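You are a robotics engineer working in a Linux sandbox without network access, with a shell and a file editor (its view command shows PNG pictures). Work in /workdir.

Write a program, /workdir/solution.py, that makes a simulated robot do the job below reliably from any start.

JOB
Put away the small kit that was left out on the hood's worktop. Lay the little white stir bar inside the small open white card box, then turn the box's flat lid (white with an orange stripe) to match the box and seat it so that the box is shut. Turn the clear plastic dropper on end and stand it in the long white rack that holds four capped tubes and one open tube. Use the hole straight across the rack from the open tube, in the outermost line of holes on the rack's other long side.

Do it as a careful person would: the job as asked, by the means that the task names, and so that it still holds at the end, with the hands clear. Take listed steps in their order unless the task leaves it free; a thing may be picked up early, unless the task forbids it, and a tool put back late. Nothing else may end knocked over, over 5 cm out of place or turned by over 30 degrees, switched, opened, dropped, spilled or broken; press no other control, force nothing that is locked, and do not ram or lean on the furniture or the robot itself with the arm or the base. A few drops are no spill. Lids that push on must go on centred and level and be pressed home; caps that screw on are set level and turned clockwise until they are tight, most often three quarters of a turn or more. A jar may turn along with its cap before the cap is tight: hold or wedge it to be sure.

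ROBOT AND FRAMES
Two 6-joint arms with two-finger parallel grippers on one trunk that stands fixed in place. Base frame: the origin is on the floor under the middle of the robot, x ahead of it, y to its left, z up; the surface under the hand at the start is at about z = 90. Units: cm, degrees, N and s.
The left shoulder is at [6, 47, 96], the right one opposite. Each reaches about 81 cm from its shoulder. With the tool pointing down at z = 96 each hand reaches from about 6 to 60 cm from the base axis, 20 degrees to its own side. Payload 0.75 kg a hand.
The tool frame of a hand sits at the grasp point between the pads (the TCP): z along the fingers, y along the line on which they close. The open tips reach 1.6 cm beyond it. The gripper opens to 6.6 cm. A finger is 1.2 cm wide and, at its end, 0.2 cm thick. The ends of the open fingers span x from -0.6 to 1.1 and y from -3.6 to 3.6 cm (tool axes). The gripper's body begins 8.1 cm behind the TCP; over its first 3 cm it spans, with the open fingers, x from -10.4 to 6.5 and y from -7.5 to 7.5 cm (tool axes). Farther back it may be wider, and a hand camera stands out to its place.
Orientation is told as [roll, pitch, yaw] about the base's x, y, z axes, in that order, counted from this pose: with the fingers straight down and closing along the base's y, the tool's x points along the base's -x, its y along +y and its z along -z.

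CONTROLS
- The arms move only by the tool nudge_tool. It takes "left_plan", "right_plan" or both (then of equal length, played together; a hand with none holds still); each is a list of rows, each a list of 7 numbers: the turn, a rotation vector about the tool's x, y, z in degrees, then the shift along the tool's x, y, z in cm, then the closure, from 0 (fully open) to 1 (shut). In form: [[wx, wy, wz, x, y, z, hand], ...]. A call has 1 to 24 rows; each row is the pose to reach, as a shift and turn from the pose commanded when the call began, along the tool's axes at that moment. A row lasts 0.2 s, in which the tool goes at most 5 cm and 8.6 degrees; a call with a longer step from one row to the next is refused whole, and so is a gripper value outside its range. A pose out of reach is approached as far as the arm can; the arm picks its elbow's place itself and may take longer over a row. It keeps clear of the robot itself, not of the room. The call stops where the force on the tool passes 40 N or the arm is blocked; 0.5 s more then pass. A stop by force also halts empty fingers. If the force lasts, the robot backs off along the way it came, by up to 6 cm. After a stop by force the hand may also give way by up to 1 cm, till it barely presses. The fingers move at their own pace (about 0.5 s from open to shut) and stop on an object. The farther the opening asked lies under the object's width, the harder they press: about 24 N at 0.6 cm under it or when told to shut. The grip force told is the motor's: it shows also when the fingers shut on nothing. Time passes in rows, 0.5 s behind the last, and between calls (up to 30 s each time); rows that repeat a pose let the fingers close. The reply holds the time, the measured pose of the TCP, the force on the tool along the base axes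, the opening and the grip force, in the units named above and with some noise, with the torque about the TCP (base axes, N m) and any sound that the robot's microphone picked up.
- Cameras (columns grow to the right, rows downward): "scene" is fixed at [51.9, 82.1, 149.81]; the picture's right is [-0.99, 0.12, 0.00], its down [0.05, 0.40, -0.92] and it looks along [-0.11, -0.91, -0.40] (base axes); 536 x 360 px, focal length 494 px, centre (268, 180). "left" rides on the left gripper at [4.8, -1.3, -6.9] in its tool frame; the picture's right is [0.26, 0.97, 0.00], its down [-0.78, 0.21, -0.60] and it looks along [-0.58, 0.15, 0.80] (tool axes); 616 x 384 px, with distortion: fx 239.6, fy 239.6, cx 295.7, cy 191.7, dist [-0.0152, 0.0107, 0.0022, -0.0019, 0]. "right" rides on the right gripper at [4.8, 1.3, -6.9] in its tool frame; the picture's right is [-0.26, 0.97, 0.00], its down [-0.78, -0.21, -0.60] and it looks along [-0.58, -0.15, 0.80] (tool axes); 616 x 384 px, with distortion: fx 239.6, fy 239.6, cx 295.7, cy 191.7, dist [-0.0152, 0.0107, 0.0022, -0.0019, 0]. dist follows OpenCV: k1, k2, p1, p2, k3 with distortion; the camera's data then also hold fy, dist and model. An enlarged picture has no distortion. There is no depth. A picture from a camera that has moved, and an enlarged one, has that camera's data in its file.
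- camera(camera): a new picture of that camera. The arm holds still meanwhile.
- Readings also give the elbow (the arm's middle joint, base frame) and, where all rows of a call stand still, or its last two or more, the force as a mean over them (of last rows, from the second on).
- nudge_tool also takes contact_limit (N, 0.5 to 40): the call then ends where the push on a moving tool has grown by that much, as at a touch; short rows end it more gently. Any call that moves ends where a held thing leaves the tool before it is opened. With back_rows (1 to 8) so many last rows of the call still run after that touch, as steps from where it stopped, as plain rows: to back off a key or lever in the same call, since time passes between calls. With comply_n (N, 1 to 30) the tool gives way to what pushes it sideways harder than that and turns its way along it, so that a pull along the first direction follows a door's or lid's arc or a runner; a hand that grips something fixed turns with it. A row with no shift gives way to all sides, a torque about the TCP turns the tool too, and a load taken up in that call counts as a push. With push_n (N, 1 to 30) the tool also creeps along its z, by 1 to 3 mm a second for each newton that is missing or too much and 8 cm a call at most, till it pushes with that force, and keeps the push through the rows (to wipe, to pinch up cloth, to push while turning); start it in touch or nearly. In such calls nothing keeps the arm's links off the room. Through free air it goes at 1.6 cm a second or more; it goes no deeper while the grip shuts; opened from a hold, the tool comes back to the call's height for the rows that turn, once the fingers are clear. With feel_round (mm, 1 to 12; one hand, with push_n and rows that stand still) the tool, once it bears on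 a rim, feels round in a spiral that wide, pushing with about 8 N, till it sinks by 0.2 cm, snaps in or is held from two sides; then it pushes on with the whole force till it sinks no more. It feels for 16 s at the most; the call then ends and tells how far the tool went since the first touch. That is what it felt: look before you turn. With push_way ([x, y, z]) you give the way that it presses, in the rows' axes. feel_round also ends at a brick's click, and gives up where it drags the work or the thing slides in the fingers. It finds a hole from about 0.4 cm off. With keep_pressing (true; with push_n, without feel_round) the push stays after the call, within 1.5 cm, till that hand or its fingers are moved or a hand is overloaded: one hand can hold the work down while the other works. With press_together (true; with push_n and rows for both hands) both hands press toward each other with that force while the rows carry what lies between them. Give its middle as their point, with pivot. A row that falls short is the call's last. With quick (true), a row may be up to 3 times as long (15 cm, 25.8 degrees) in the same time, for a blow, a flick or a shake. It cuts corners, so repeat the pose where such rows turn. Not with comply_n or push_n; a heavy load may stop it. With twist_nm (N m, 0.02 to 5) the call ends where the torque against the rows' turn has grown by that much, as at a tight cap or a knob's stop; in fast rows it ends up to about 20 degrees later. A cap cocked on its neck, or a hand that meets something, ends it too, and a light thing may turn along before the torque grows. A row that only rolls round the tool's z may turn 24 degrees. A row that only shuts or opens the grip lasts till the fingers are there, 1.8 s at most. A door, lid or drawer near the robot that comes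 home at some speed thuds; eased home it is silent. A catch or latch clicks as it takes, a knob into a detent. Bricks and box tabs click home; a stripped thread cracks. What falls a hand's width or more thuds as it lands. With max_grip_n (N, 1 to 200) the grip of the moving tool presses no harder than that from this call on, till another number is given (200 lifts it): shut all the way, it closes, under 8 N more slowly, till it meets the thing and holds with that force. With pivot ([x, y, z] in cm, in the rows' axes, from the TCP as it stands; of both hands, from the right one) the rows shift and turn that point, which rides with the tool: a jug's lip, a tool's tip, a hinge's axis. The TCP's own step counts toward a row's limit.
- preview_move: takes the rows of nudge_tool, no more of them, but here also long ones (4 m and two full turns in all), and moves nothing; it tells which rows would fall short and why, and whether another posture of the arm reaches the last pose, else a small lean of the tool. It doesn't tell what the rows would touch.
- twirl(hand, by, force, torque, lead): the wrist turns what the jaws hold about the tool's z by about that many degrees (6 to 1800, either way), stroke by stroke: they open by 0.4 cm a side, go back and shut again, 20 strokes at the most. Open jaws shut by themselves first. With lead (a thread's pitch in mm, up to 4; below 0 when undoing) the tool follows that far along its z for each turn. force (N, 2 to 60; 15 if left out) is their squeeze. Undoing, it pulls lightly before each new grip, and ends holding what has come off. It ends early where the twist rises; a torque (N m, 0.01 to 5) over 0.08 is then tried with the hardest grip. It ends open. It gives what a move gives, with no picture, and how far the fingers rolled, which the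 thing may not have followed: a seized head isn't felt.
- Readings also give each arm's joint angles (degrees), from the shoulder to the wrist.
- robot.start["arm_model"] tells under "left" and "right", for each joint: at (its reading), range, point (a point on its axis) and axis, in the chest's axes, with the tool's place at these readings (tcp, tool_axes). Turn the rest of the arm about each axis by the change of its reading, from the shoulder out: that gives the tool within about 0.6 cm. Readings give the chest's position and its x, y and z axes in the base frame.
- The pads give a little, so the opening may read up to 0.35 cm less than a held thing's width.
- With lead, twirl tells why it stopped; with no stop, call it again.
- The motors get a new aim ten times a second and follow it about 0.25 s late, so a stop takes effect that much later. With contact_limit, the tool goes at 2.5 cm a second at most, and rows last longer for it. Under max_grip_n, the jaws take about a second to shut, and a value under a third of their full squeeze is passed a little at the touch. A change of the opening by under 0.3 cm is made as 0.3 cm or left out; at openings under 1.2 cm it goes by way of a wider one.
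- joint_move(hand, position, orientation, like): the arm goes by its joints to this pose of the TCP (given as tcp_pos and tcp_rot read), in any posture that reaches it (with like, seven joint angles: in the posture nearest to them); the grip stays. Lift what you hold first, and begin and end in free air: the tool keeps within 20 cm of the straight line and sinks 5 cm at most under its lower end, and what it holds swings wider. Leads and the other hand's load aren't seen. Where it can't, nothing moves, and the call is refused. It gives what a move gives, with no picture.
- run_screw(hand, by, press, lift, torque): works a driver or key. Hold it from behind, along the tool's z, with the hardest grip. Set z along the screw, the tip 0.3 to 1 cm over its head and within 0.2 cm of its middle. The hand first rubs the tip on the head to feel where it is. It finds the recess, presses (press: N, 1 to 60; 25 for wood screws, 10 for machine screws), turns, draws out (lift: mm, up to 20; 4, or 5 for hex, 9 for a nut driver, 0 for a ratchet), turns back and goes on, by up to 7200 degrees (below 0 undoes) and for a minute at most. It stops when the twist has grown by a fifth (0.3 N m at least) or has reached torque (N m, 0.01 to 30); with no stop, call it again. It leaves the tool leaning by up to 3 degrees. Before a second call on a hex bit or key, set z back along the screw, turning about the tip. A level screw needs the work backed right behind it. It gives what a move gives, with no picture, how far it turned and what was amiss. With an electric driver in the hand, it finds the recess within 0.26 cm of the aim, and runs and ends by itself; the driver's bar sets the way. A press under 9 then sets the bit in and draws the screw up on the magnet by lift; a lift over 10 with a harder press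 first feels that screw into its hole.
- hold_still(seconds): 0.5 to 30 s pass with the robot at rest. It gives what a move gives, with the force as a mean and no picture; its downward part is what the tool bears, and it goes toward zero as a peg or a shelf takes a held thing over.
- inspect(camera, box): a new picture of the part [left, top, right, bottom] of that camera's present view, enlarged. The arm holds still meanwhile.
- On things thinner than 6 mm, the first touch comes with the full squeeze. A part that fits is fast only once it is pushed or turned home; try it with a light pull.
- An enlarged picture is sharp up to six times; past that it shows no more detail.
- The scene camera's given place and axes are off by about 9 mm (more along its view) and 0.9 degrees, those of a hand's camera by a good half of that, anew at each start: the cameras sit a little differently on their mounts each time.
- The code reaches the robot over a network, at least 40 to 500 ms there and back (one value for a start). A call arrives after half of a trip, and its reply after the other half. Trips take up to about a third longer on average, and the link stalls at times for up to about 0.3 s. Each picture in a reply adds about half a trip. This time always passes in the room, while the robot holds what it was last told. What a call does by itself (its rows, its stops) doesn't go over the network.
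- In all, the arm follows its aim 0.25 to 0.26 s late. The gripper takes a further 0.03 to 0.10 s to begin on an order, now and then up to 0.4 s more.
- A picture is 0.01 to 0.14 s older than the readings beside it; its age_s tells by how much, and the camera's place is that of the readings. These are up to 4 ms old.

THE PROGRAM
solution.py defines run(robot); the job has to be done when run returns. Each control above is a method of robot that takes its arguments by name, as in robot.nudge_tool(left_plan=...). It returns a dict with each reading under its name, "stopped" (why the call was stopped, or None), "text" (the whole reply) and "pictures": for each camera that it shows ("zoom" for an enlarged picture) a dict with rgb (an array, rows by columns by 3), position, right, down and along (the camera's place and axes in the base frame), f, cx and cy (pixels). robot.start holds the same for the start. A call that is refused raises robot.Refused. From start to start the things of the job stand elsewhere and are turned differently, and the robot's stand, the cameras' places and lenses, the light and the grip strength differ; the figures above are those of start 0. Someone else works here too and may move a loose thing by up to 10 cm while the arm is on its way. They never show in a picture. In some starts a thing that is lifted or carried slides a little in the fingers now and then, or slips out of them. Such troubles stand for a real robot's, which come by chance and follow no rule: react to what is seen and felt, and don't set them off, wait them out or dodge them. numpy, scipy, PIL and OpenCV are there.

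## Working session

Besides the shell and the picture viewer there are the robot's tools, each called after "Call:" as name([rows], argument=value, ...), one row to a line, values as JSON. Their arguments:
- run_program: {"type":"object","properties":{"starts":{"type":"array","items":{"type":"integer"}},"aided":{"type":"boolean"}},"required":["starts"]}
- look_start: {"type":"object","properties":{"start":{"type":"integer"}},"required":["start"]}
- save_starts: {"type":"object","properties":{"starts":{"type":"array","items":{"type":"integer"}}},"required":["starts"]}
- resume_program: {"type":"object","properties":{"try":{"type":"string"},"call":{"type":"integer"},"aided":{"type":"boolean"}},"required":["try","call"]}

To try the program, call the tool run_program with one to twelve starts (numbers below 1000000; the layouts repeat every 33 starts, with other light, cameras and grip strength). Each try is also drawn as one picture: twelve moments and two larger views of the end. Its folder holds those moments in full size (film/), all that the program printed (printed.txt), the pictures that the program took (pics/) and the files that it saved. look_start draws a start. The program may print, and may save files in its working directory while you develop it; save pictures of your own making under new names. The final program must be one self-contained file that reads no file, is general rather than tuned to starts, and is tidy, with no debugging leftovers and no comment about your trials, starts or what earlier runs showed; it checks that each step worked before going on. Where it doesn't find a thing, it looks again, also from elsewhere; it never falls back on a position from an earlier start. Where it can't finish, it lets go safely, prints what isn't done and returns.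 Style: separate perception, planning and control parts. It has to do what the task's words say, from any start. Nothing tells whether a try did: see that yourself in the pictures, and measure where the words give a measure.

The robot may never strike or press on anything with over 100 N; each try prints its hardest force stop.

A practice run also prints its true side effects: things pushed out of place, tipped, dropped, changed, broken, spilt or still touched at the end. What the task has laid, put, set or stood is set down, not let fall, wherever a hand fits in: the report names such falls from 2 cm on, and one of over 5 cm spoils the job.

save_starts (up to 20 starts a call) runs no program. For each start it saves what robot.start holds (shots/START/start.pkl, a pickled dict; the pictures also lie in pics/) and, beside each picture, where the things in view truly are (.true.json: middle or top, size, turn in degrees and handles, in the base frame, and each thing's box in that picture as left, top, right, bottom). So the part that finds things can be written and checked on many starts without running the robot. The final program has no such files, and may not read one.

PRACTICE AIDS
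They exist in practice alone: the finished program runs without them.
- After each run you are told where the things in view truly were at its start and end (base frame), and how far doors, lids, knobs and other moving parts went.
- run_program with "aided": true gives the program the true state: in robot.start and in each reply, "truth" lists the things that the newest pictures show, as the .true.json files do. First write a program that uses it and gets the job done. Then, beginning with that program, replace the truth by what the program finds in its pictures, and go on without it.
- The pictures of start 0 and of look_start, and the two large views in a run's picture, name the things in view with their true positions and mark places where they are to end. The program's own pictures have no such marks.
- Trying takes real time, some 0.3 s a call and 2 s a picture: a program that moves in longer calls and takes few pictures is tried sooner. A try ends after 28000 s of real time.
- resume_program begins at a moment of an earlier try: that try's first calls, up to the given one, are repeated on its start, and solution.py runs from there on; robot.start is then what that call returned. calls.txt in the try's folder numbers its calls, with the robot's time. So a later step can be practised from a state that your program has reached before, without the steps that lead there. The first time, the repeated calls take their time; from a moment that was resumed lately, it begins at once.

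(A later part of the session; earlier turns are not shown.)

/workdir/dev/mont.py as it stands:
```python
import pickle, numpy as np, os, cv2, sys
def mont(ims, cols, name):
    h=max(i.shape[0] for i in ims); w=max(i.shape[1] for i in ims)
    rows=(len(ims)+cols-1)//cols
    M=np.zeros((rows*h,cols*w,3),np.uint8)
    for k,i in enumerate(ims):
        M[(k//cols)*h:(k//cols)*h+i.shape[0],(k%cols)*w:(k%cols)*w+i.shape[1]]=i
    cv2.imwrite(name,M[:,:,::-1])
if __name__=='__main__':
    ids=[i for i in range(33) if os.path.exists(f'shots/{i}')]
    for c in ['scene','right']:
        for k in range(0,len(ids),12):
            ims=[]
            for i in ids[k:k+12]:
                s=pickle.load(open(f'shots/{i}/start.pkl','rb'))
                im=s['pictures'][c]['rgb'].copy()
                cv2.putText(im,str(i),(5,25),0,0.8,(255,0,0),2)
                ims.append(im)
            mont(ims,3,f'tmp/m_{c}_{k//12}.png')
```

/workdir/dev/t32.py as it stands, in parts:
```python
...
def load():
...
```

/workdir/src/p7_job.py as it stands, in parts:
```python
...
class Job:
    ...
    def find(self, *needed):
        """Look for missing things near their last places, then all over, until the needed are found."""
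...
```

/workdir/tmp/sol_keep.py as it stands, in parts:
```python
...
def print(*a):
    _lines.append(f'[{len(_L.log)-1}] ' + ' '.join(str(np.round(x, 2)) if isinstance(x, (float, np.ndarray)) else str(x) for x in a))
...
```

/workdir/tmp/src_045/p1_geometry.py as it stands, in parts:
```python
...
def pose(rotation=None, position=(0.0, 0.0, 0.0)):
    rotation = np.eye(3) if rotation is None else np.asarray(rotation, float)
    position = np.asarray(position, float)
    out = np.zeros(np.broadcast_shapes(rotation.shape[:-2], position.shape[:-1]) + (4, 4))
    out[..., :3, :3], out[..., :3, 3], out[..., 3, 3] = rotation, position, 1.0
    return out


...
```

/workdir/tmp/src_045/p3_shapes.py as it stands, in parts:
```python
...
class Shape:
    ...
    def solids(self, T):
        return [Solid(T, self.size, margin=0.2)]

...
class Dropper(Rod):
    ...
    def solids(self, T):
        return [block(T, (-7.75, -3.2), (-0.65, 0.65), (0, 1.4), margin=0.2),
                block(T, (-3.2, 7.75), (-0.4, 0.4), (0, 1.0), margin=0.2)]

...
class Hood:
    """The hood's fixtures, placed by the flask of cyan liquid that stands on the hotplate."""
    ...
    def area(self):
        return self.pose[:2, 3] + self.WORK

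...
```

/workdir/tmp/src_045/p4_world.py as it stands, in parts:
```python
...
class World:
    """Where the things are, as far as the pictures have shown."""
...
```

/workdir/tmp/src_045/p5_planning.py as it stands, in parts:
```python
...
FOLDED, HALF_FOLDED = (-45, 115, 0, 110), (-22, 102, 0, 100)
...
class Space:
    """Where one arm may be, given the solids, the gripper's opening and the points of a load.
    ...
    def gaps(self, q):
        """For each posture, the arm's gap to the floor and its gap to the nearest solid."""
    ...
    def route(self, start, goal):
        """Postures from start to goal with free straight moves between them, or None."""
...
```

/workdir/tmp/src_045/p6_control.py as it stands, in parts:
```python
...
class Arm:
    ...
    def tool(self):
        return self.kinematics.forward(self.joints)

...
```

```bash
cd /workdir; cat src/p5_planning.py
```

```text
# ----------------------------------------------------------------------------------------------
# Planning: free space, ways through it, and the choice of looks, grips and places
# ----------------------------------------------------------------------------------------------

SWING = np.array([0.9, 0.9, 0.6, 0.25, 0.35, 0.15])     # cm of travel to a degree of each joint
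FOLDED, HALF_FOLDED = (-45, 115, 0, 110), (-22, 102, 0, 100)
APPROACH = 3.5

# Balls (x, y, z, radius) round the gripper's rail, its two cameras and the wrist.
PALM = np.array([(0, y, -10.0, 2.3) for y in (-5.6, -2.8, 0, 2.8, 5.6)]
                + [(-8.1, 0, -10.4, 3.0), (-4.5, 0, -11.5, 2.2), (5.2, 1.4, -8, 1.6),
                   (5.2, -1.4, -8, 1.6), (3.2, 0, -9.8, 2.0)]
                + [(0, 0, z, 3.5) for z in (-13.5, -17, -20)])


def finger(opening, side, z=(1.6, 1.1, 0.6, 0.1, -0.4, -1.0, -1.8, -2.7, -3.7, -5.0, -6.5)):
    """Points on the four long edges of one finger."""
    z = np.asarray(z)
    back, front, thick = (np.interp(z, [-6.5, -3.7, -1.0, 1.6], values) for values in
                          ([-2.4, -2.1, -1.1, -0.2], [2.4, 1.9, 1.35, 0.8], [3.3, 2.5, 1.35, 0.2]))
    return np.concatenate([np.c_[x, side * (opening / 2 + y), z]
                           for x in (back, front) for y in (0 * z, thick)])


class Space:
    """Where one arm may be, given the solids, the gripper's opening and the points of a load.

    The `floor` is the height over the worktop that the fingers and the load have to keep.
    """
    GAP = 1.3
    TOUCHING, OVER_LOOSE_THINGS = -1.0, 2.0

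    def __init__(self, kinematics, solids, floor, opening, load=np.zeros((0, 3))):
        self.kinematics, self.solids, self.floor = kinematics, solids, floor
        self.outlines = [finger(opening, -1), finger(opening, 1), load]
        points = np.concatenate(self.outlines)
        self.balls = np.r_[PALM, np.c_[points, np.zeros(len(points))]]

    def gaps(self, q):
        """For each posture, the arm's gap to the floor and its gap to the nearest solid."""
        elbow, fore, tool = self.kinematics.chain(q)
        links = [(fore[:, :3, 3], elbow, 3.3), (elbow, self.kinematics.shoulder + 0 * elbow, 3.8)]
        points = np.concatenate([apply(tool, self.balls[:, :3])] + [
            np.linspace(start, end, 9, endpoint=False, axis=1) for start, end, _ in links], 1)
        radii = np.r_[self.balls[:, 3], np.repeat([radius for *_, radius in links], 9)]
        floor = TABLE + np.where(radii > 0, radii + max(self.floor, 0.6), self.floor)
        return np.c_[(points[..., 2] - floor).min(1),
                     np.min([(solid.distance(points) - radii).min(1) for solid in self.solids], axis=0)]

    def clearance(self, q):
        return self.gaps(q).min(1)

    def exposure(self, tools):
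        """How bad a fall of the load would be: worse from higher up, and onto other things."""
        if not len(self.outlines[2]):
            return np.zeros(tools.shape[:-2])
        points = apply(tools, self.outlines[2][::3])
        below = points * [1, 1, 0] + (TABLE + 0.1) * UP
        over = np.min([solid.distance(below) for solid in self.solids], axis=0) < 0.5
        return 0.3 * (points[..., 2].min(-1) - TABLE) + 3 * over.mean(-1)

    def strain(self, q):
        """How near postures are to a limit or a singularity; infinite if too near."""
        bend = q[..., 2] - self.kinematics.crank
        room = np.stack([(bend - 20) / 18, (q[..., 4] - 15) / 15, (121 - q[..., 4]) / 10,
                         (155 - abs(q[..., 3])) / 45, (166 - abs(q[..., 5])) / 20,
                         (66 - q[..., 1]) / 8, (150 - q[..., 2]) / 15], -1)
        cost = (np.maximum(1 - room, 0) ** 2) @ [3.0, 1.5, 1.0, 1.0, 1.0, 1.0, 1.0]
        return np.where((room > 0).all(-1), cost, np.inf)

    def rank(self, tools, backs, costs, near, count=1):
        """The cheapest tool poses that can be reached in a line from `backs` behind them."""
        backs = np.broadcast_to(backs, (len(tools), 3))
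        q = self.kinematics.solve(shifted(tools[:, None], [[0], [0.2], [0.5], [1]] * backs[:, None]))
        costs = (costs + self.strain(q).max(1) + 0.003 * (abs(q[:, -1] - near) @ SWING)
                 + np.where(abs(np.diff(q, axis=1)).max((1, 2)) < 30, 0, np.inf))
        order = [i for i in np.argsort(costs) if np.isfinite(costs[i])]
        found = []
        for first in range(0, len(order), 100):
            batch = order[first:first + 100]
            if len(found) >= count and costs[batch[0]] > found[count - 1][0]:
                break
            gap = self.clearance(q[batch].reshape(-1, 6)).reshape(len(batch), -1).min(1)
            found += [(costs[i] + 4 * max(0.5 - g, 0) ** 2, i) for i, g in zip(batch, gap) if g > 0]
            found.sort()
        return found[:count]

    def route(self, start, goal):
        """Postures from start to goal with free straight moves between them, or None."""
        ends = np.array([start, goal])
        tools = self.kinematics.forward(ends)
        raised = self.kinematics.solve(np.concatenate(
            [shifted(tools, d * way) for d in (2, 4, 8, 13) for way in (UP, -tools[:, :3, 2])]))
        folded = np.array([[waist, *fold, roll] for waist in np.linspace(start[0], goal[0], 3)
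                           for fold in (FOLDED, HALF_FOLDED) for roll in ends[:, 5]])
        rng = np.random.default_rng(0)
        mixed = start + rng.uniform(-0.1, 1.1, (900, 6)) * (goal - start)
        mixed += rng.uniform(0.1, 1, (900, 1)) * rng.normal([0, -18, 18, 0, 0, 0],
                                                            [12, 14, 18, 20, 18, 30], (900, 6))
        for extra in (raised, np.r_[raised, folded, mixed[:60]], np.r_[raised, folded, mixed[60:300]],
                      np.r_[raised, folded, mixed[300:]]):
            extra = extra[np.isfinite(self.strain(extra))]
            way = self.connect(np.r_[ends, extra[self.clearance(extra) > self.GAP]])
            if way is not None:
                return way
        return None

    def low_route(self, start, goal, count=400):
        """A way of two straight legs on which the load is least exposed, or None."""
        ends, rng = np.array([start, goal]), np.random.default_rng(0)
        first, last = self.kinematics.forward(ends)
        part = rng.uniform(0.0, 0.9, (count, 1))
        rotation = self.kinematics.forward(start + part * (goal - start))[:, :3, :3]
        upward = unit(np.einsum("nij,nj->ni", rotation, (1 - part) * first[2, :3] + part * last[2, :3]))
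        righting = unit(np.cross(upward, UP)) * np.degrees(np.arccos(np.clip(upward[:, 2:], -1, 1)))
        vias = pose(from_rotvec(righting) @ rotation, (1 - part) * first[:3, 3] + part * last[:3, 3]
                    + rng.uniform(0, 1, (count, 1)) * rng.normal([0, 0, 1.5], [7, 7, 2], (count, 3)))
        along = np.linspace(0, 1, 9)[1:, None, None]
        tools = np.concatenate([displaced(first, along * difference(vias, first)),
                                displaced(vias, along * difference(last, vias))])
        q = np.concatenate([np.tile(start, (1, count, 1)), self.kinematics.solve(tools)])
        steps = abs(np.diff(q, axis=0))
        costs = ((steps @ SWING) * (1 + self.exposure(tools))).sum(0) + 40 * self.strain(q[1:]).max(0) ** 2
        costs = np.where((steps < 25).all((0, 2)), costs, np.inf)
        for i in np.argsort(costs)[:np.isfinite(costs).sum()]:
            if self.passable(np.linspace(q[:-1, i], q[1:, i], 3, axis=1).reshape(-1, 6), ends):
                return q[:, i]
        return None

    def passable(self, q, ends):
        """Whether these postures keep their distance, which may be less near the ends of their way."""
        places = self.kinematics.forward(ends)[:, :3, 3]
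        away = np.linalg.norm(self.kinematics.forward(q)[:, None, :3, 3] - places, axis=2)
        needed = np.minimum(self.GAP, (self.gaps(ends) - 0.3 + [0.3, 0.15] * away[..., None]).min(1))
        return all((self.gaps(q[::step]) > needed[::step]).all() for step in (7, 1))

    def connect(self, nodes):
        """The shortest free way through the nodes from the first to the second, or None."""
        lengths = np.linalg.norm((nodes[:, None] - nodes) * SWING, axis=2)
        lengths = lengths * (1 + lengths / 150) + 6.0

        def free(a, b):
            count = 2 + int(abs(nodes[a] - nodes[b]) @ SWING)
            return self.passable(np.linspace(nodes[a], nodes[b], count), nodes[:2])

        checked = set()
        for _ in range(500):
            distance, before = dijkstra(lengths, indices=0, return_predecessors=True)
            if not np.isfinite(distance[1]):
                break
            way = [1]
            while way[0] != 0:
                way.insert(0, before[way[0]])
            for a, b in zip(way, way[1:]):
                if (a, b) not in checked and not free(a, b):
                    lengths[a, b] = lengths[b, a] = np.inf
                    break
                checked.add((a, b))
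            else:
                return nodes[way]
        return None


def best_look(space, lens, tools, costs, points, near):
    """The posture, among these tool poses, from which the hand camera best sees the points."""
    lens = lens.without(space.outlines)
    lens.free = cv2.erode(lens.free, np.ones((15, 15)), borderValue=0)
    hidden = 1 - lens.shows(apply(inverse(tools), points)).mean(1)
    eyes, centre = apply(tools, lens.eye[None])[:, 0], points.mean(0)
    sight = np.linspace(eyes, centre + 0 * eyes, 10, axis=1)[:, :-2]
    blocked = np.min([s.distance(sight).min(1) + s.margin for s in space.solids], axis=0) < 0.5
    slant = np.degrees(np.arccos(unit(eyes - centre)[:, 2]))
    costs = costs + 10 * hidden + 5 * blocked + (slant / 35) ** 2 + (slant / 54) ** 8 + space.exposure(tools)
    found = space.rank(tools, -1.2 * UP, costs, near)
    if not found:
        raise Trouble("no place to look from can be reached")
    return space.kinematics.solve(tools[found[0][1]])


def plan_look(space, lens, points, near, distance, avoid=()):
    """A posture for a look at the points from about that distance, unlike those to avoid."""
    centre = points.mean(0)
    outward = heading(centre - space.kinematics.shoulder)
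    swing, lean, spin, ahead, aside, scale = grid(
        [-30, 0, 30], [0, 12, 24, 36, 48], np.arange(-150, 151, 30), [-0.15, -0.35],
        [-0.6, -0.1, 0.4], [0.8, 1.0, 1.3]).T
    rotation = turn(2, outward + swing) @ turn(1, -lean) @ turn(2, spin) @ DOWN
    target = lens.eye + distance * scale[:, None] * unit(np.c_[ahead, aside, np.ones_like(ahead)])
    tools = pose(rotation, centre - (rotation @ target[..., None])[..., 0])
    wrists, costs = space.kinematics.solve(tools)[:, 3:], 3 * np.log(scale) ** 2
    for other in avoid:
        costs = costs + 1.5 * np.exp(-(np.linalg.norm(wrists - other[3:], axis=1) / 40) ** 2)
    return best_look(space, lens, tools, costs, points, near)


def plan_hover(space, lens, points, goal, here):
    """A posture close to the tool pose `goal`, and turned like it, for a last look at the points."""
    ahead, aside, back, rise = grid([-9, -7, -5, -3, -1.5, 0, 1.5], [-8, -6, -4, -2, 0, 2, 4, 6, 8],
                                    [0, 3, 6, 9], [0.5, 2, 4, 7]).T
    shifts = np.c_[ahead, aside, -back] @ goal[:3, :3].T + rise[:, None] * UP
    tools = shifted(goal, shifts)
    costs = 0.3 * np.linalg.norm(shifts, axis=1)
    if len(space.outlines[2]):
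        costs += 0.15 * np.linalg.norm((tools - here)[:, :3, 3], axis=1)
    return best_look(space, lens, tools, costs, points, space.kinematics.solve(goal))


def plan_profile(space, mouth, side, near):
    """A low posture to one side of a hole, from which the hand camera sees what stands in it."""
    swing, dip, back, rise = grid([6, 12, 18, 24, 30], [25, 35, 45], [7, 9, 12], [2, 4, 6]).T
    outward = heading(mouth - space.kinematics.shoulder)
    rotation = turn(2, outward / 2 + side * swing) @ turn(1, dip - 90) @ DOWN
    tools = pose(rotation, mouth + rise[:, None] * UP - back[:, None] * rotation[:, :, 2])
    found = space.rank(tools, -1.2 * UP, 0.1 * (back + rise - swing) + 0.03 * dip, near)
    if not found:
        raise Trouble("no place to look at the rack from can be reached")
    return space.kinematics.solve(tools[found[0][1]])


def downward(tools):
    """The steepest way down that stays in the plane between the fingers."""
    across = tools[..., :3, 1]
    return unit(across * across[..., 2:] - UP)


class Grasp:
    """The ways to pinch a thing across the x of one of its seats, with the fingertips down at it.

    The tool leans along the seat (with its camera uppermost where positive) and rolls round it.
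    """

    def __init__(self, widths, opening, force, seats, seat_costs, height, lean, roll, lift=3.6):
        self.widths, self.opening, self.force, self.lift = widths, opening, force, lift
        self.on_worktop = not seats[:, 2, 3].any()
        spin, lean, roll = grid([0, 180], np.arange(-lean, lean + 1, 6), np.arange(-roll, roll + 1, 6)).T
        grips = pose(turn(2, spin) @ turn(0, roll) @ turn(1, lean) @ DOWN, height * UP) @ pose(None, -TIPS)
        lowest = apply(grips, np.r_[finger(opening, -1), finger(opening, 1)])[..., 2].min(1)
        way = downward(grips)
        self.grips = (seats[:, None] @ shifted(grips, way * lowest[:, None] / -way[:, 2:])).reshape(-1, 4, 4)
        self.costs = np.add.outer(seat_costs, (lean / 45) ** 2 + (roll / 12) ** 2).ravel()


def along(*places):
    return pose(None, np.outer(places, X))


WALLS = np.array([pose(turn(2, heading(half)), middle - BOX.WALL / 2 * out + 1.6 * UP)
                  for middle, half, out in sides(*BOX.size[:2])])
GRASPS = {
    BAR: Grasp((0.6, 1.15), 2.1, 14.0, along(0), [0], 0.5, 42, 30),
    LID: Grasp((3.8, 4.3), 5.4, 14.0, along(0, -0.8, 0.8, -1.6, 1.6), [0, 0.3, 0.3, 1.1, 1.1], 0.15, 48, 0),
    DROPPER: Grasp((0.25, 0.85), 1.7, 12.0, along(1.3, 0.2, -1.0, -2.2, 2.8, 4.2),
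                   [0, 0.1, 0.3, 0.5, 0.5, 1], 0.5, 42, 30),
    BOX: Grasp((0.12, 0.55), 1.3, 6.0, WALLS, [0, 0, 0, 0], 0.0, 42, 6, lift=1.4),
}
PRESSES = Grasp((0, 0), 0.0, 0.0, pose(turn(2, np.arange(0, 180, 30))), np.zeros(6), 0.0, 48, 12)


class Place:
    """Where a thing is to be put: in or on its `host`, which it nears from `rise` cm above."""
    host, rise, steps, bears, release = None, 1.7, (0.6,), True, 1.0

    def tools(self, world, grips):
        """For each grip, tool poses that hold the thing in place, and their costs."""
        raise NotImplementedError

    def landmarks(self, world):
        return apply(world.pose(BOX), grid([-4, 0, 4], [-2.5, 0, 2.5], [1.5, 2.7]))

    def resting(self, world, T):
        """Where a thing that is let go in pose T comes to lie."""
        return levelled(T)

    def retreat(self, tool):
        return -APPROACH * downward(tool)


class InBox(Place):
    """The bar, as low in the box as the fingers fit."""
    host, rise, steps, bears, release = BOX, 3.6, (2.2, 1.2, 0.0), False, 0.4

    def resting(self, world, T):
        return None

    def tools(self, world, grips):
        yaw, pitch, roll = grid([-20, 0, 20, 160, 180, 200], [-12, 0, 12], np.arange(-48, 49, 8)).T
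        goals = pose(turn(2, yaw) @ turn(1, pitch) @ turn(0, roll)) @ inverse(BAR.axis)
        tools = goals @ grips[:, None]
        steps = np.arange(1.6, -2.0, -0.2)
        points = apply(tools, np.concatenate([finger(BAR.size[1] + 0.4, side, steps) for side in (-1, 1)]))
        outside = (abs(points[..., :2]) > np.array(BOX.size[:2]) / 2 - BOX.WALL - 0.15).any(-1)
        needed = (np.where(outside, BOX.size[2] + 0.1, BOX.WALL + 0.1) - points[..., 2]).max(-1)
        resting = BOX.WALL + BAR.size[2] / 2
        height = np.maximum(needed, resting + 0.15 + 1.5 * abs(np.sin(np.radians(pitch))))
        costs = 2 * (height - resting) ** 2 + (wrap(yaw, 180) / 30) ** 2 + (pitch / 20) ** 2
        return (world.pose(BOX) @ shifted(tools, height[..., None] * UP),
                np.where(height - resting < 1.8, costs, np.inf))


class OnBox(Place):
    """The lid on the box: level, or at need leaning on one side of the rim."""
    host, rise, steps, release = BOX, 1.5, (0.5,), 1.2

    def resting(self, world, T):
        return levelled(T, BOX.size[2])

    def tools(self, world, grips):
        yaw, pitch, roll = grid([0, 180], [-6, 0, 6], np.arange(-18, 19, 3)).T
        pivot = np.c_[np.sign(pitch) * BOX.size[0] / 2, -np.sign(roll) * BOX.size[1] / 2, 0 * yaw]
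        goals = (pose(turn(2, yaw), BOX.size[2] * UP) @ pose(turn(1, pitch) @ turn(0, roll), pivot)
                 @ pose(None, -pivot))
        tools = world.pose(BOX) @ goals @ grips[:, None]
        return tools, np.broadcast_to(0.6 * (abs(roll) + abs(pitch)), tools.shape[:2])


class InRack(Place):
    """The dropper, tip down, in the outermost hole across from the open tube.

    It is laid into one corner of the hole and inclined a little, the way that the fingers open,
    so that it comes to rest without a jolt that would make its tip skid.
    """
    host, rise, steps, release = RACK, 6.7, (6.0, 4.2, 2.7, 0.7), 2.8
    CORNER, INCLINE = np.array([-0.33, -0.45, 0.0]), np.array([-3.4, -0.5, 0.0])

    def landmarks(self, world):
        return world.hole(RACK.size[2]) + grid([-4, 0, 4], [-1, 3], [0]) @ world.pose(RACK)[:3, :3].T

    def resting(self, world, T):
        return None

    def retreat(self, tool):
        return -5.0 * tool[:3, 2]

    def corner(self, world):
        return world.pose(RACK)[:3, :3] @ self.CORNER

    def tools(self, world, grips):
        upright = (pose(from_rotvec(np.cross(UP, world.pose(RACK)[:3, :3] @ self.INCLINE)), world.hole())
                   @ pose(turn(2, np.arange(0, 360, 6)) @ turn(1, 90), DROPPER.TIP * UP))
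        tools = upright @ inverse(DROPPER.axis) @ grips[:, None]
        dip, camera_below = np.degrees(np.arcsin(-tools[..., 2, 2])), tools[..., 2, 0] < 0
        over = apply(tools, finger(0.0, 1))[..., 2].min(-1) - TABLE - RACK.size[2]
        costs = ((dip - 40) / 15) ** 2 + 2 * np.maximum(1.6 - over, 0) ** 2
        return tools, np.where(camera_below & (dip > 5), costs, np.inf)


class OnTable(Place):
    """Any of these poses on the worktop; a round thing may be rolled about its axis."""

    def __init__(self, shape, spots, costs):
        rolls = np.arange(-24, 25, 12) if isinstance(shape, Rod) else np.zeros(1)
        axis = getattr(shape, "axis", np.eye(4))
        self.spots = (spots[:, None] @ axis @ pose(turn(0, rolls)) @ inverse(axis)).reshape(-1, 4, 4)
        self.costs = np.repeat(costs, len(rolls))

    def tools(self, world, grips):
        tools = self.spots @ grips[:, None]
        return tools, self.costs + (np.degrees(np.arcsin(tools[..., 2, 1])) / 12) ** 2


class Planner:
    """Chooses grips and places in the world as it is known."""

    def __init__(self, kinematics, world):
        self.kinematics, self.world = kinematics, world

    def space(self, opening, *but):
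        return Space(self.kinematics, self.world.solids(*but), Space.TOUCHING, opening)

    def placing(self, shape, place, grip, near, stay=None):
        """The cheapest tool pose that puts the thing in its place: (cost, pose), or (inf, None)."""
        (tools,), (costs,) = place.tools(self.world, grip[None])
        if stay is not None:
            costs = costs + 0.1 * np.linalg.norm(difference(tools, stay)[:, 3:], axis=1)
        space = self.space(GRASPS[shape].widths[1] + 0.65, shape, None if place.host is RACK else place.host)
        found = space.rank(tools, place.rise * UP, costs, near)
        return (found[0][0], tools[found[0][1]]) if found else (np.inf, None)

    def transfers(self, shape, sources, source_costs, place, near, count=1):
        """The cheapest ways from one of these poses to the place: (cost, source, grip) each."""
        grasp = GRASPS[shape]
        space = self.space(grasp.opening, shape, BOX if self.world.aboard(shape) else None)
        at_least = np.concatenate([
            (costs + space.strain(self.kinematics.solve(tools))).min(1)
            for tools, costs in (place.tools(self.world, part) for part in np.array_split(grasp.grips, 20))])
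        useful = np.argsort(grasp.costs + at_least)[:40 + 2000 // len(sources)]
        picks, at_least = (sources[:, None] @ grasp.grips[useful]).reshape(-1, 4, 4), at_least[useful]
        found = space.rank(picks, -APPROACH * downward(picks),
                           (source_costs[:, None] + grasp.costs[useful] + at_least).ravel(), near,
                           150 + 6 * count)
        ways, extra = {}, {}
        for cost, i in found:
            source, k = divmod(i, len(useful))
            if len(ways) >= count and cost > sorted(ways.values())[count - 1][0]:
                break
            if k not in extra:
                extra[k] = self.placing(shape, place, grasp.grips[useful[k]], near)[0] - at_least[k]
            if cost + extra[k] < ways.get(source, (np.inf,))[0]:
                ways[source] = (cost + extra[k], source, useful[k])
        return sorted(ways.values())[:count]

    def transfer(self, shape, place, near):
        """The cost of taking a thing from where it is to the place, and the grip: or (inf, None)."""
        ways = self.transfers(shape, self.world.pose(shape)[None], np.zeros(1), place, near)
        return (ways[0][0], GRASPS[shape].grips[ways[0][2]]) if ways else (np.inf, None)

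    def regrip(self, leaning, near):
        """The leaning dropper's pose, spun about its axis, and a grip that stands it upright; or None."""
        spun = leaning @ DROPPER.axis @ pose(turn(0, np.arange(0, 360, 15))) @ inverse(DROPPER.axis)
        ways = self.transfers(DROPPER, spun, np.zeros(len(spun)), InRack(), near)
        return (spun[ways[0][1]], GRASPS[DROPPER].grips[ways[0][2]] @ pose(None, 0.4 * UP)) if ways else None

    def gap(self, shape, poses):
        """How far the thing would be from all else in each of these poses."""
        points = apply(poses, shape.cloud())
        return np.min([solid.distance(points).min(-1) for solid in self.world.solids(shape)], axis=0)

    def free_spots(self, shape):
        """Level poses on the worktop where the thing lies well clear of all else, and their costs."""
        (x0, y0), (x1, y1) = self.world.hood.area()
        spots = flat(*grid(np.arange(x0 + 3, x1, 3), np.arange(y0 + 3, y1 - 6, 3), np.arange(0, 360, 15)).T)
        gap = self.gap(shape, spots)
        return spots[gap > 1.5], 0.4 * np.maximum(4.5 - gap[gap > 1.5], 0)

    def stopover(self, shape, place, near):
        """Spots on the worktop from which a second grip takes the thing to its place, or None."""
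        spots, costs = self.free_spots(shape)
        ways = self.transfers(shape, spots, costs, place, near, 120)
        if not ways:
            return None
        costs, sources, _ = zip(*ways)
        return OnTable(shape, spots[list(sources)], np.array(costs))

    def lid_drag(self, near):
        """Tool poses between which shut fingertips draw the lid to where it can be taken, or None."""
        lying, space = self.world.pose(LID), self.space(0.0, LID)
        distance, bearing = grid([2.5, 4.0, 6.0, 9.0], np.arange(0, 360, 30)).T
        shifts = distance[:, None] * turn(2, bearing)[:, :, 0]
        ways = shifted(levelled(lying), np.linspace(0, shifts, 7))
        gaps = self.gap(LID, ways)
        usable = np.flatnonzero((gaps[-1] > 1.0) & (gaps > np.minimum(gaps[0] - 0.1, 0.5)).all(0))
        costs = 0.2 * distance + 0.4 * np.maximum(4.5 - gaps[-1], 0) - 8 * unit(shifts) @ lying[:3, 2]
        low_part = np.r_[np.clip(-6 * lying[2, :2], -1, 1) * [1.2, 0.5], LID.size[2]]
        starts = shifted(PRESSES.grips, apply(lying, low_part))
        sinking = (apply(lying, low_part)[2] - TABLE - LID.size[2]) * UP
        if not len(usable):
            return None
        for _, source, _ in self.transfers(LID, ways[-1, usable], costs[usable], OnBox(), near, 8):
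            ends = shifted(starts, shifts[usable[source]] - sinking)
            q = self.kinematics.solve(ends)
            efforts = np.where(space.clearance(q) > 0, PRESSES.costs + space.strain(q), np.inf)
            found = space.rank(starts, APPROACH * UP, efforts, near)
            if found:
                return starts[found[0][1]], ends[found[0][1]]
        return None

    def box_shift(self, home, steps, near):
        """A small shift of the box that eases these (shape, place) steps enough, or None."""
        def cost(T, shape, place):
            trial = copy.copy(self.world)
            trial.stays = {**self.world.stays, BOX: Stay(BOX, T)}
            if shape is LID:
                trial.stays.pop(BAR, None)
            return min(Planner(self.kinematics, trial).transfer(shape, place, near)[0], 40.0)

        now = self.world.pose(BOX)
        present = [cost(now, *step) for step in steps]
        if present[-1] < 3.5 and present[0] < 7:
            return None
        distance, bearing, yaw = grid([1.8, 3.6], np.arange(0, 360, 30), [-20, 0, 20]).T
        spots = pose(turn(2, yaw) @ home[:3, :3], home[:3, 3] + distance[:, None] * turn(2, bearing)[:, :, 0])
        costs = 0.3 * distance + 0.02 * abs(yaw) + np.where(self.gap(BOX, spots) > 0.4, 0, np.inf)
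        for step, count in zip(steps[::-1], (len(spots), 10)):
            kept = [i for i in np.argsort(costs)[:count] if np.isfinite(costs[i])]
            spots, costs = spots[kept], costs[kept] + [cost(T, *step) for T in spots[kept]]
        place = OnTable(BOX, spots, costs) if len(spots) else None
        return place if place and self.transfer(BOX, place, near)[0] + 1.0 < sum(present) else None
```

Call:
save_starts(starts=[84])

```text
shots/84: start.pkl, pics/000_scene.true.json, pics/000_right.true.json, pics/000_left.true.json
```

```bash
cd /workdir; cat src/p4_world.py; grep -n "class Hood" -A 110 src/p3_shapes.py; cat dev/lib.py | head -80; ls shots | tr '\n' ' '
```

```text
# ----------------------------------------------------------------------------------------------
# Perception 3: one estimate of the arm's errors, the cameras' mounts and the things' places
# ----------------------------------------------------------------------------------------------

class View:
    """One standstill of the arm, with its joints as read; none for the fixed scene camera."""

    def __init__(self, joints=None):
        self.joints, self.wobble = joints, np.zeros(6)


class Stay:
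    """One stay of a thing in one place."""

    def __init__(self, shape, T):
        self.shape, self.pose, self.first, self.confirmed = shape, T, T, False


class Sighting(NamedTuple):
    view: View
    stay: Stay
    marks: Marks


def by_camera(slope, thing, camera):
    """Turn a derivative by the thing's twist into one by the camera's twist."""
    lever = np.radians(np.cross(thing[:3, 3] - camera[:3, 3], slope[:, :3]))
    return -np.c_[slope[:, :3], slope[:, 3:] + lever]


class Estimate:
    """Fits the joints' offsets and sag, both cameras' errors and all stays to all sightings."""
    OFFSET, SAG, MOUNT, SCENE = np.s_[0:6], np.s_[6:12], np.s_[12:18], np.s_[18:24]
    SPREAD = np.array([1.2, 1.2, 1.5, 2.5, 2.5, 3.0] + [0.01, 0.04, 0.1, 0.3, 0.5, 0.01]
                      + [0.5] * 6 + [0.7] * 3 + [0.6] * 3)
    WOBBLE = np.array([0.025] * 3 + [0.06] * 3)
    ROAM = np.array([3.0, 3.0, 10.0])

    def __init__(self, kinematics, hand_camera, scene_camera):
        self.kinematics, self.told_mount, self.told_scene = kinematics, hand_camera, scene_camera
        self.errors = np.zeros(len(self.SPREAD))
        self.scene = View()
        self.fingers = Marks.join([])
        self.sightings = []

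    def true_joints(self, read, errors=None):
        errors = self.errors if errors is None else errors
        return read + errors[self.OFFSET] + errors[self.SAG] * self.kinematics.gravity(read)

    def read_joints(self, true):
        read = true - self.errors[self.OFFSET]
        return read + true - self.true_joints(read)

    def mount(self, errors=None):
        return displaced(self.told_mount, (self.errors if errors is None else errors)[self.MOUNT])

    def cameras(self, views, errors=None):
        errors = self.errors if errors is None else errors
        joints = np.array([np.zeros(6) if v.joints is None else v.joints for v in views])
        poses = self.kinematics.forward(self.true_joints(joints, errors)) @ self.mount(errors)
        poses[[v.joints is None for v in views]] = displaced(self.told_scene, errors[self.SCENE])
        return displaced(poses, [v.wobble for v in views])

    def aim(self, picture):
        picture.pose = self.cameras([picture.view])[0]
        return picture

    def solve(self, softness=(30.0, 8.0, 3.0, 2.0, 2.0)):
        views = list(dict.fromkeys([self.scene] + [s.view for s in self.sightings]))
        stays = list(dict.fromkeys(s.stay for s in self.sightings))
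        count = len(self.errors)
        spread = np.r_[self.SPREAD, np.tile(self.WOBBLE, len(views)), np.tile(self.ROAM, len(stays))]
        at = {v: count + 6 * i + np.arange(6) for i, v in enumerate(views)}
        at.update({s: count + 6 * len(views) + 3 * i + np.arange(3) for i, s in enumerate(stays)})
        level = [0, 1, 5]
        for soft in softness:
            cameras, mount = self.cameras(views), self.mount()
            chain = np.stack([difference(self.cameras(views, self.errors + 1e-3 * e), cameras)
                              for e in np.eye(count)], -1) / 1e-3
            misfit, slope = self.fingers.residuals(mount, np.eye(4))
            terms = [(np.arange(count)[self.MOUNT], by_camera(slope, np.eye(4), mount), misfit)]
            for view, stay, marks in self.sightings:
                i = views.index(view)
                misfit, slope = marks.residuals(cameras[i], stay.pose)
                own = by_camera(slope, stay.pose, cameras[i])
                terms.append((np.r_[:count, at[view], at[stay]],
                              np.c_[own @ chain[i], own, slope[:, level]], misfit))
            state = np.concatenate([self.errors] + [v.wobble for v in views]
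                                   + [difference(s.pose, s.first)[level] for s in stays])
            normal, gradient = np.diag(spread ** -2), state / spread ** 2
            for index, slope, misfit in terms:
                weighted = slope.T / (1 + (misfit / soft) ** 2)
                normal[np.ix_(index, index)] += weighted @ slope
                gradient[index] += weighted @ misfit
            step = -np.linalg.solve(normal, gradient)
            self.errors = self.errors + step[:count]
            for view in views:
                view.wobble = view.wobble + step[at[view]]
            for stay in stays:
                stay.pose = displaced(stay.pose, step[at[stay]] @ np.eye(6)[level])


class World:
    """Where the things are, as far as the pictures have shown."""
    LEVEL = np.array([1.0, 1.0, 0.0, 0.0, 0.0, 6.0])

    def __init__(self, estimate, hood):
        self.estimate, self.hood = estimate, hood
        self.stays = {}
        self.missing = [LID, BOX, RACK, DROPPER, BAR]
        self.last_seen, self.refuted, self.handled, self.showing = {}, [], set(), set()
        self.planted, self.rack_was, self.wary = [], [], True

    def pose(self, shape):
        if shape not in self.stays:
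            raise Trouble(f"the {shape.name} is not where it was")
        return self.stays[shape].pose

    def put(self, shape, T):
        self.remove(shape)
        self.stays[shape] = Stay(shape, T)

    def remove(self, shape):
        self.stays.pop(shape, None)
        self.missing = [other for other in self.missing if other is not shape]

    def lose(self, shape, near):
        if shape is RACK and self.stays[RACK].confirmed:
            self.rack_was = [s._replace(margin=s.margin + 2) for s in RACK.solids(near)]
        self.remove(shape)
        self.missing.append(shape)
        self.last_seen[shape] = levelled(near)

    def layout(self, *shapes):
        return {shape: self.pose(shape) for shape in shapes if shape in self.stays}

    def still(self, layout):
        """Whether the things are known to be about where they were in that layout."""
        return all(shape in self.stays and shape.apart(self.pose(shape), T) < 1.2
                   for shape, T in layout.items())

    def aboard(self, shape):
        """Whether the thing lies on top of the box."""
        return shape in self.stays and self.pose(shape)[2, 3] > TABLE + BOX.size[2] - 0.01

    def askew(self, shape):
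        """Whether the thing leans on something."""
        return shape in self.stays and tilt(self.pose(shape)) > 0.01

    def lid_astray(self):
        """Whether the lid may lie anywhere and anyhow, and so may be hiding other things."""
        return LID in self.handled and LID in self.missing

    def things(self, *but):
        return [solid for shape, stay in self.stays.items() if shape not in but
                for solid in shape.solids(stay.pose)]

    def solids(self, *but):
        """All that the arm has to keep clear of, save the given things."""
        solids = self.hood.solids() + self.things(*but) + ([] if DROPPER in but else self.planted)
        if RACK in self.missing:
            solids += self.rack_was or [self.hood.blanket(26.0, 11.0)]
        if BOX in self.missing and self.wary:
            solids.append(self.hood.blanket(15.0, 3.0))
        return solids

    def unhidden(self, picture, shape):
        """The picture without the parts that show other things."""
        others = self.hood.fixtures()
        for other, stay in self.stays.items():
            under = stay.pose[2, 3] < self.stays.get(shape, stay).pose[2, 3] - 1
            if other is not shape and not under:
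                others += other.solids(stay.pose)
        return self.estimate.aim(picture).without([solid.cloud() for solid in others])

    def slack(self, view):
        """How far from its expected place a thing may appear, for want of calibration."""
        views = {s.view for s in self.estimate.sightings}
        if view.joints is None:
            return 1.2 if view in views else 5.0
        return np.interp(len(views), [1, 2, 5], [5.0, 3.5, 1.2])

    def follow(self, picture, shapes=None, trusted=True):
        """Look for known things where they were, and return those that are seen.

        A trusted picture with a good view of a thing's place also tells that it has moved or gone.
        """
        fresh, movable, slack = [], [], self.slack(picture.view)
        trusted = trusted and not self.lid_astray()
        for shape in [s for s in shapes or self.stays if s in self.stays]:
            if self.askew(shape) or (shape is BOX and self.aboard(LID)):
                continue
            stay, clear = self.stays[shape], self.unhidden(picture, shape)
            shown = share_shown(clear, shape, stay.pose)
            if shown < shape.glimpse:
                continue
            match = spot_near(clear, shape, stay.pose, slack)
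            telling = trusted and unit(clear.eye - apply(stay.pose, shape.size[2] * UP))[2] > shape.steep
            if match.score > shape.sure and match.seen > (shape.glimpse if slack < 2 else 0.6):
                freedom = [0.4, 0.4, 0.1 * slack, 0.6 * slack, 0.6 * slack, 3]
                seeds = [match.pose, stay.pose] if shape is RACK and slack < 2 else [match.pose]
                marks = max((trace([clear], shape, seed, freedom, (0.35, 0.2, 0.15))[0][0] for seed in seeds),
                            key=lambda marks: len(marks.sigma))
                fresh += [Sighting(picture.view, stay, marks)] if len(marks.sigma) >= shape.fewest else []
                if shape.apart(match.pose, stay.pose) < 0.5:
                    self.showing.add(shape)
                if telling and match.seen > 0.65:
                    movable.append(stay)
                    stay.confirmed = True
            elif (telling and shown > 0.65 and match.score * match.seen < 0.8 * shape.sure * shown
                  and not clear.glared(apply(stay.pose, shape.surroundings()))):
                self.lose(shape, stay.pose)
                self.refuted += [] if stay.confirmed else [(shape, stay.pose[:2, 3])]
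        return [s.stay.shape for s in self.absorb(picture, fresh, movable)] if fresh else []

    def absorb(self, picture, fresh, movable):
        """Add sightings to the estimate. One that stands apart starts a new stay, or is left out."""
        old, kept = self.estimate.sightings, []
        self.estimate.sightings = old + fresh
        self.estimate.solve()
        self.estimate.aim(picture)
        for view, stay, marks in fresh:
            own = fit_pose([(marks, picture.pose)], stay.pose, self.LEVEL)
            if stay.shape.apart(own, stay.pose) < 0.15 + 3.0 / picture.scale(own[:3, 3]):
                kept.append(Sighting(view, stay, marks))
            elif stay in movable:
                self.put(stay.shape, own)
                kept.append(Sighting(view, self.stays[stay.shape], marks))
        self.estimate.sightings = old + kept
        self.estimate.solve((3.0, 2.0, 2.0))
        self.estimate.aim(picture)
        return kept

    def candidate(self, clear, shape):
        """The likeliest place of a missing thing in one picture."""
        area = self.hood.area() + [[-4, -3], [10 if shape is RACK else 4, 8]]
        solids = self.hood.fixtures()[:1] + self.things(shape)
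        wrong = [place for other, place in self.refuted if other is shape]

        def handicap(xy):
            points = np.dstack([xy, np.full(xy.shape[:2], TABLE + 0.1)])
            taken = np.min([solid.distance(points) + solid.margin for solid in solids], axis=0) < 0.3
            return taken + sum(0.25 * (np.linalg.norm(xy - place, axis=2) < 2.5) for place in wrong)

        return spot(clear, shape, area, np.arange(0, shape.period, shape.yaw_step),
                    handicap=handicap, step=0.18).pose

    def search_fallen_lid(self, pictures):
        """Take up the lid if it shows: flat on the worktop, flat on the box, or leaning."""
        pictures, seeds = [self.estimate.aim(picture) for picture in pictures], []
        area, yaws = self.hood.area() + [[-9, -4], [10, 10]], np.arange(0, 360, 10)
        for picture in pictures:
            for lift in (0.0, 1.4, BOX.size[2]):
                match = spot(picture, LID, area, yaws, lift, step=0.25)
                if match.score * match.seen > 0.25:
                    seeds += [match.pose, match.pose @ pose(turn(2, 180), 2 * LID.STRIPE_AT * Y)]
        best, merit = None, LID.sure
        for seed in seeds:
            showing = [picture for picture in pictures if share_shown(picture, LID, seed) > 0.6]
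            if showing:
                T = tumbled(showing, LID, seed)
                score = np.mean([scores(picture, LID, T[None]) for picture in showing])
                best, merit = (T, score) if score > merit else (best, merit)
        if best is not None:
            print("fallen", merit, best[:3, 3], tilt(best))  # dbg
            lifts = [lift for lift in (0.0, BOX.size[2])
                     if abs(apply(best, LID.corners()[::2])[:, 2] - TABLE - lift).max() < 0.5]
            self.put(LID, levelled(best, lifts[0]) if lifts else best)

    def search(self, pictures, shapes=None):
        """Take up those missing things on which the pictures agree."""
        for shape in [s for s in shapes or self.missing if s in self.missing]:
            if shape is LID and self.lid_astray():
                self.search_fallen_lid(pictures)
                continue
            clears, best = [self.unhidden(picture, shape) for picture in pictures], (0.05, None)
            for T in [self.candidate(clear, shape) for clear in clears]:
                matches = [spot_near(c, shape, T, self.slack(c.view), 6.0) for c in clears]
                votes = [m.seen ** 2 * (m.score - shape.sure) for m in matches]
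                if sum(votes) > best[0] and max(m.seen for m in matches) > 0.6:
                    best = (sum(votes), matches[np.argmax(votes)].pose, np.argsort(votes)[::-1])
            if best[1] is not None:
                self.put(shape, best[1])
                for i in best[2]:
                    self.follow(pictures[i], [shape], trusted=False)

    def hole(self, height=RACK.FLOOR):
        """The middle of the hole straight across the rack from the open tube."""
        return apply(self.pose(RACK), RACK.hole(RACK.OPEN_TUBE, 0, height))
298:class Hood:
299-    """The hood's fixtures, placed by the flask of cyan liquid that stands on the hotplate."""
300-    WORK = np.array([[-15.0, 7.0], [15.0, 46.0]])
301-    LIQUID = np.concatenate([np.c_[ring(radius, 0, 350, 36), np.full(36, height)]
302-                             for radius, height in [(6.3, 10.3), (4.3, 18.7)]])
303-
304-    def __init__(self, T, doubt):
305-        self.pose, self.doubt = T, doubt
306-
307-    @classmethod
308-    def likeness(cls, picture, T, near):
309-        """The area of the flask's outline that is cyan, less the area that is not, in cm2 at `near`."""
310-        pixels = picture.project(apply(T, cls.LIQUID))
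311-        pixels = pixels[pixels[:, 0] > NOWHERE]
312-        if len(pixels) < 3:
313-            return 0.0
314-        inside = np.zeros_like(picture.free, np.uint8)
315-        cv2.fillConvexPoly(inside, cv2.convexHull(np.rint(16 * pixels).astype(np.int32)), 1, shift=4)
316-        inside = (inside > 0) & (picture.free > 0)
317-        votes = np.clip((picture.channel("cyan")[inside] - 15) / 12, -0.7, 1)
318-        return votes.sum() * (np.linalg.norm(picture.eye - near[:3, 3] - 14 * UP) / picture.focal[0]) ** 2
319-
320-    @classmethod
321-    def find(cls, pictures, doubt, near=None):
322-        """The hood as these pictures show it, or None."""
323-        def support(T, start):
324-            return sum(cls.likeness(picture, T, start) for picture in pictures)
325-
326-        starts = [] if near is None else [near]
327-        for picture in pictures if near is None else []:
328-            for blob in blobs(picture, "cyan", 30, 200):
329-                x, y, _ = picture.at_height(blob.mean(0), TABLE + 14)
330-                starts += [flat(x, y, 0.0)] if 25 < x < 65 and abs(y) < 80 else []
331-        best, merit = None, 30.0
332-        for start in starts:
333-            T = start
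334-            for step in (3, 3, 1.5, 1.5, 0.7, 0.7, 0.3, 0.3):
335-                T = max(shifted(T, step * grid([0, -1, 1], [0, -1, 1], [0])), key=lambda T: support(T, start))
336-            best, merit = (cls(T, doubt), support(T, T)) if support(T, T) > merit else (best, merit)
337-        return best
338-
339-    def area(self):
340-        return self.pose[:2, 3] + self.WORK
341-
342-    def patches(self, with_rack):
343-        """Parts of the worktop, each as points, that one picture apiece can cover."""
344-        parts = [((-14, -1), (10, 25)), ((-14, -1), (25, 40)), ((-2, 11), (25, 40)), ((-2, 11), (10, 25))]
345-        patches = [grid(np.linspace(*x, 3), np.linspace(*y, 3), [0]) for x, y in parts]
346-        patches += [grid([14, 22], [11, 18, 25], [5, 10])] if with_rack else []
347-        patches += [self.LIQUID[::4]] if self.doubt else []
348-        return [apply(self.pose, patch) for patch in patches]
349-
350-    def blanket(self, far, height):
351-        """A layer over the work area that stands for things not yet found."""
352-        return block(self.pose, (self.WORK[0, 0], far), self.WORK[:, 1], (0, height))
353-
354-    def fixtures(self):
355-        """Hotplate, flask, thermometer and stand, then the hood's post and its sill."""
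356-        T, axis = self.pose, (0, 0)
357-        return [block(T, (-15.1, 8.7), (-7.9, 7.5), (0, 7.8), margin=0.8),
358-                block(T, axis, axis, (0, 10), (7.6, 7.6), 0.8),
359-                block(T, axis, axis, (10, 13), (6.6, 6.6), 1.2),
360-                block(T, axis, axis, (13, 25), (6.6, 2.2), 1.5),
361-                block(T, axis, axis, (25, 42), (2.2, 2.2), 1.5),
362-                block(T, (0, 9), (-1.5, 1.5), (33, 42), margin=1.5),
363-                block(T, (7.5, 7.5), axis, (0, 50), (0.8, 0.8), 1.5),
364-                block(T, (-19.4, -16.0), (40.5, 43.4), (0, 90), margin=1.5),
365-                block(T, (-23, -16), (-20, 60), (0, 0.6))]
366-
367-    def solids(self):
368-        """The fixtures, and the other apparatus behind the rack and to both sides of the work."""
369-        T = self.pose
370-        others = [block(T, (24, 50), (-60, 100), (0, 80), margin=1.0),
371-                  block(T, (-16, 30), (-42, -19), (0, 36)),
372-                  block(T, (10, 30), (48, 100), (0, 16), margin=1.0)]
373-        return [s._replace(margin=s.margin + self.doubt) for s in self.fixtures() + others]
374-
375-
376-LID, BOX, BAR, DROPPER, RACK = Lid(), Box(), Bar(), Dropper(), Rack()
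377-
378-
379-def share_shown(picture, shape, T):
380-    """The share of the shape's probes that the picture shows."""
381-    return np.average([picture.shows(apply(T, probe.points())).all() for probe in shape.probes],
382-                      weights=[probe.weight for probe in shape.probes])
383-
384-
385-class Match(NamedTuple):
386-    """A place for a shape, the share of its probes that are in view there, and their mean vote."""
387-    pose: np.ndarray
388-    seen: float
389-    score: float
390-
391-
392-def spot(picture, shape, area, yaws, lift=0.0, handicap=None, benefit=0.1, step=0.15):
393-    """The best Match within `area` (two corners); a hidden probe's vote is `benefit`."""
394-    reach = int(np.ceil(max(np.linalg.norm(p.outer, axis=1).max() for p in shape.probes) / step)) + 1
395-    xs, ys = (low + step * np.arange(-reach, (high - low) / step + reach + 1)
396-              for low, high in np.transpose(area))
397-    floor = np.stack(np.meshgrid(xs, ys, indexing="ij"), -1)
398-    inside = np.s_[reach:-reach, reach:-reach]
399-    planes = {}
400-    for channel, height in {(p.channel, p.height) for p in shape.probes}:
401-        pixels = picture.project(np.dstack([floor, np.full(floor.shape[:2], TABLE + lift + height)]))
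402-        values = cv2.GaussianBlur(picture.sample(picture.channel(channel), pixels), (0, 0), 0.6)
403-        planes[channel, height] = np.where(picture.sample(picture.free, pixels, 0) > 0.99, values,
404-                                           np.float32(np.nan))
405-    rows, columns = floor[inside].shape[:2]
406-    handicap = 0.0 if handicap is None else handicap(floor[inside])
407-
408-    def mean(plane, points):
import glob, pickle, os, sys, json, time
sys.path.insert(0,'/workdir/dev')
for _f in sorted(glob.glob('/workdir/src/p*.py')):
    exec(compile(open(_f).read(),_f,'exec'),globals())
np.set_printoptions(suppress=True,linewidth=170,precision=2)
from mont import mont
def loadlog(run): return pickle.load(open(f'/workdir/runs/{run}/log.pkl','rb'))
def FORCE_DRAG(): return False
0 1 10 11 12 13 14 15 16 17 18 19 2 20 21 22 23 24 25 26 27 29 3 30 31 32 4 5 6 7 8 84 9 
```

```bash
cd /workdir; cat > /tmp/t.py <<'EOF'
from lib import *
class R: pass
def setup(n):
    r=R(); r.start=pickle.load(open(f'/workdir/shots/{n}/start.pkl','rb'))
    job=Job(r)
    hood=Hood.find(list(job.pictures.values()),3.0)
    return r,job,hood
for n in (84,18):
    r,job,hood=setup(n)
    print(n,'hood',hood.pose[:3,3], hood.area())
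    for side in ('left','right'):
        arm=job.arms[side]; w=World(arm.estimate,hood)
        sp=Space(arm.kinematics,w.solids(),2.0,6.6)
        q=arm.joints; goal=np.array([q[0],*FOLDED,np.clip(q[5],-90,90)])
        print(side,q,arm.tool[:3,3],sp.gaps(np.array([q,goal])))
        for k,s in enumerate(w.solids()):
            g=Space(arm.kinematics,[s],2.0,6.6).gaps(np.array([q,goal]))[:,1]
            if g.min()<3: print('   solid',k,g)
        t=time.time(); print(sp.route(q,goal), time.time()-t)
    for f in ('scene','left','right'):
        print(json.load(open(f'/workdir/shots/{n}/pics/000_{f}.true.json')).keys() if 0 else '')
EOF
dev/x /tmp/t.py
```

```text
84 hood [ 49.47 -29.38  90.  ] [[ 34.47 -22.38]
 [ 64.47  16.62]]
left [-60.25  14.3   60.8   -0.01 105.49 -59.96] [ 26.82  10.56 111.34] [[ 3.27 -6.02]
 [ 3.02 17.95]]
   solid 7 [-6.02 17.95]
None 4.399836778640747
right [-45.9    1.57  78.41  -0.15 100.73 -45.83] [ 31.06 -72.94 111.07] [[ 3.51 -4.36]
 [ 3.03  5.59]]
   solid 10 [-4.36  5.59]
[[-45.9    1.57  78.41  -0.15 100.73 -45.83]
 [-58.41 -24.94  98.24  -0.64  97.19  -7.76]
 [-45.9  -45.   115.     0.   110.   -45.83]] 0.40377378463745117



18 hood [ 49.7  -25.27  90.  ] [[ 34.7  -18.27]
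 [ 64.7   20.73]]
left [-61.13  23.52  46.76   0.12 110.35 -60.89] [ 27.98   7.21 111.29] [[ 2.99 -3.41]
 [ 3.03 14.39]]
   solid 7 [-3.41 14.39]
[[-61.13  23.52  46.76   0.12 110.35 -60.89]
 [-73.45 -16.98  76.19 -12.88 113.6  -21.01]
 [-61.13 -45.   115.     0.   110.   -60.89]] 0.10988712310791016
right [-45.93   1.63  77.82  -0.15 100.97 -45.85] [ 31.11 -73.01 111.33] [[ 3.51 -2.87]
 [ 3.02  5.82]]
   solid 10 [-2.87  5.82]
[[-45.93   1.63  77.82  -0.15 100.97 -45.85]
 [-58.24 -32.18  95.76 -12.89 105.84  -5.97]
 [-45.93 -45.   115.     0.   110.   -45.85]] 0.16254019737243652
```

```bash
cd /workdir; python - <<'EOF'
import sys; sys.path.insert(0,'dev')
from mont import mont
import cv2,numpy as np
from PIL import Image
ims=[np.array(Image.open(f'shots/84/pics/000_{c}.png').convert('RGB')) for c in ('scene','left','right')]
ims=[cv2.resize(i,(616,384)) for i in ims]
mont(ims,2,'/tmp/m.png')
EOF
```

```text
(no output)
```

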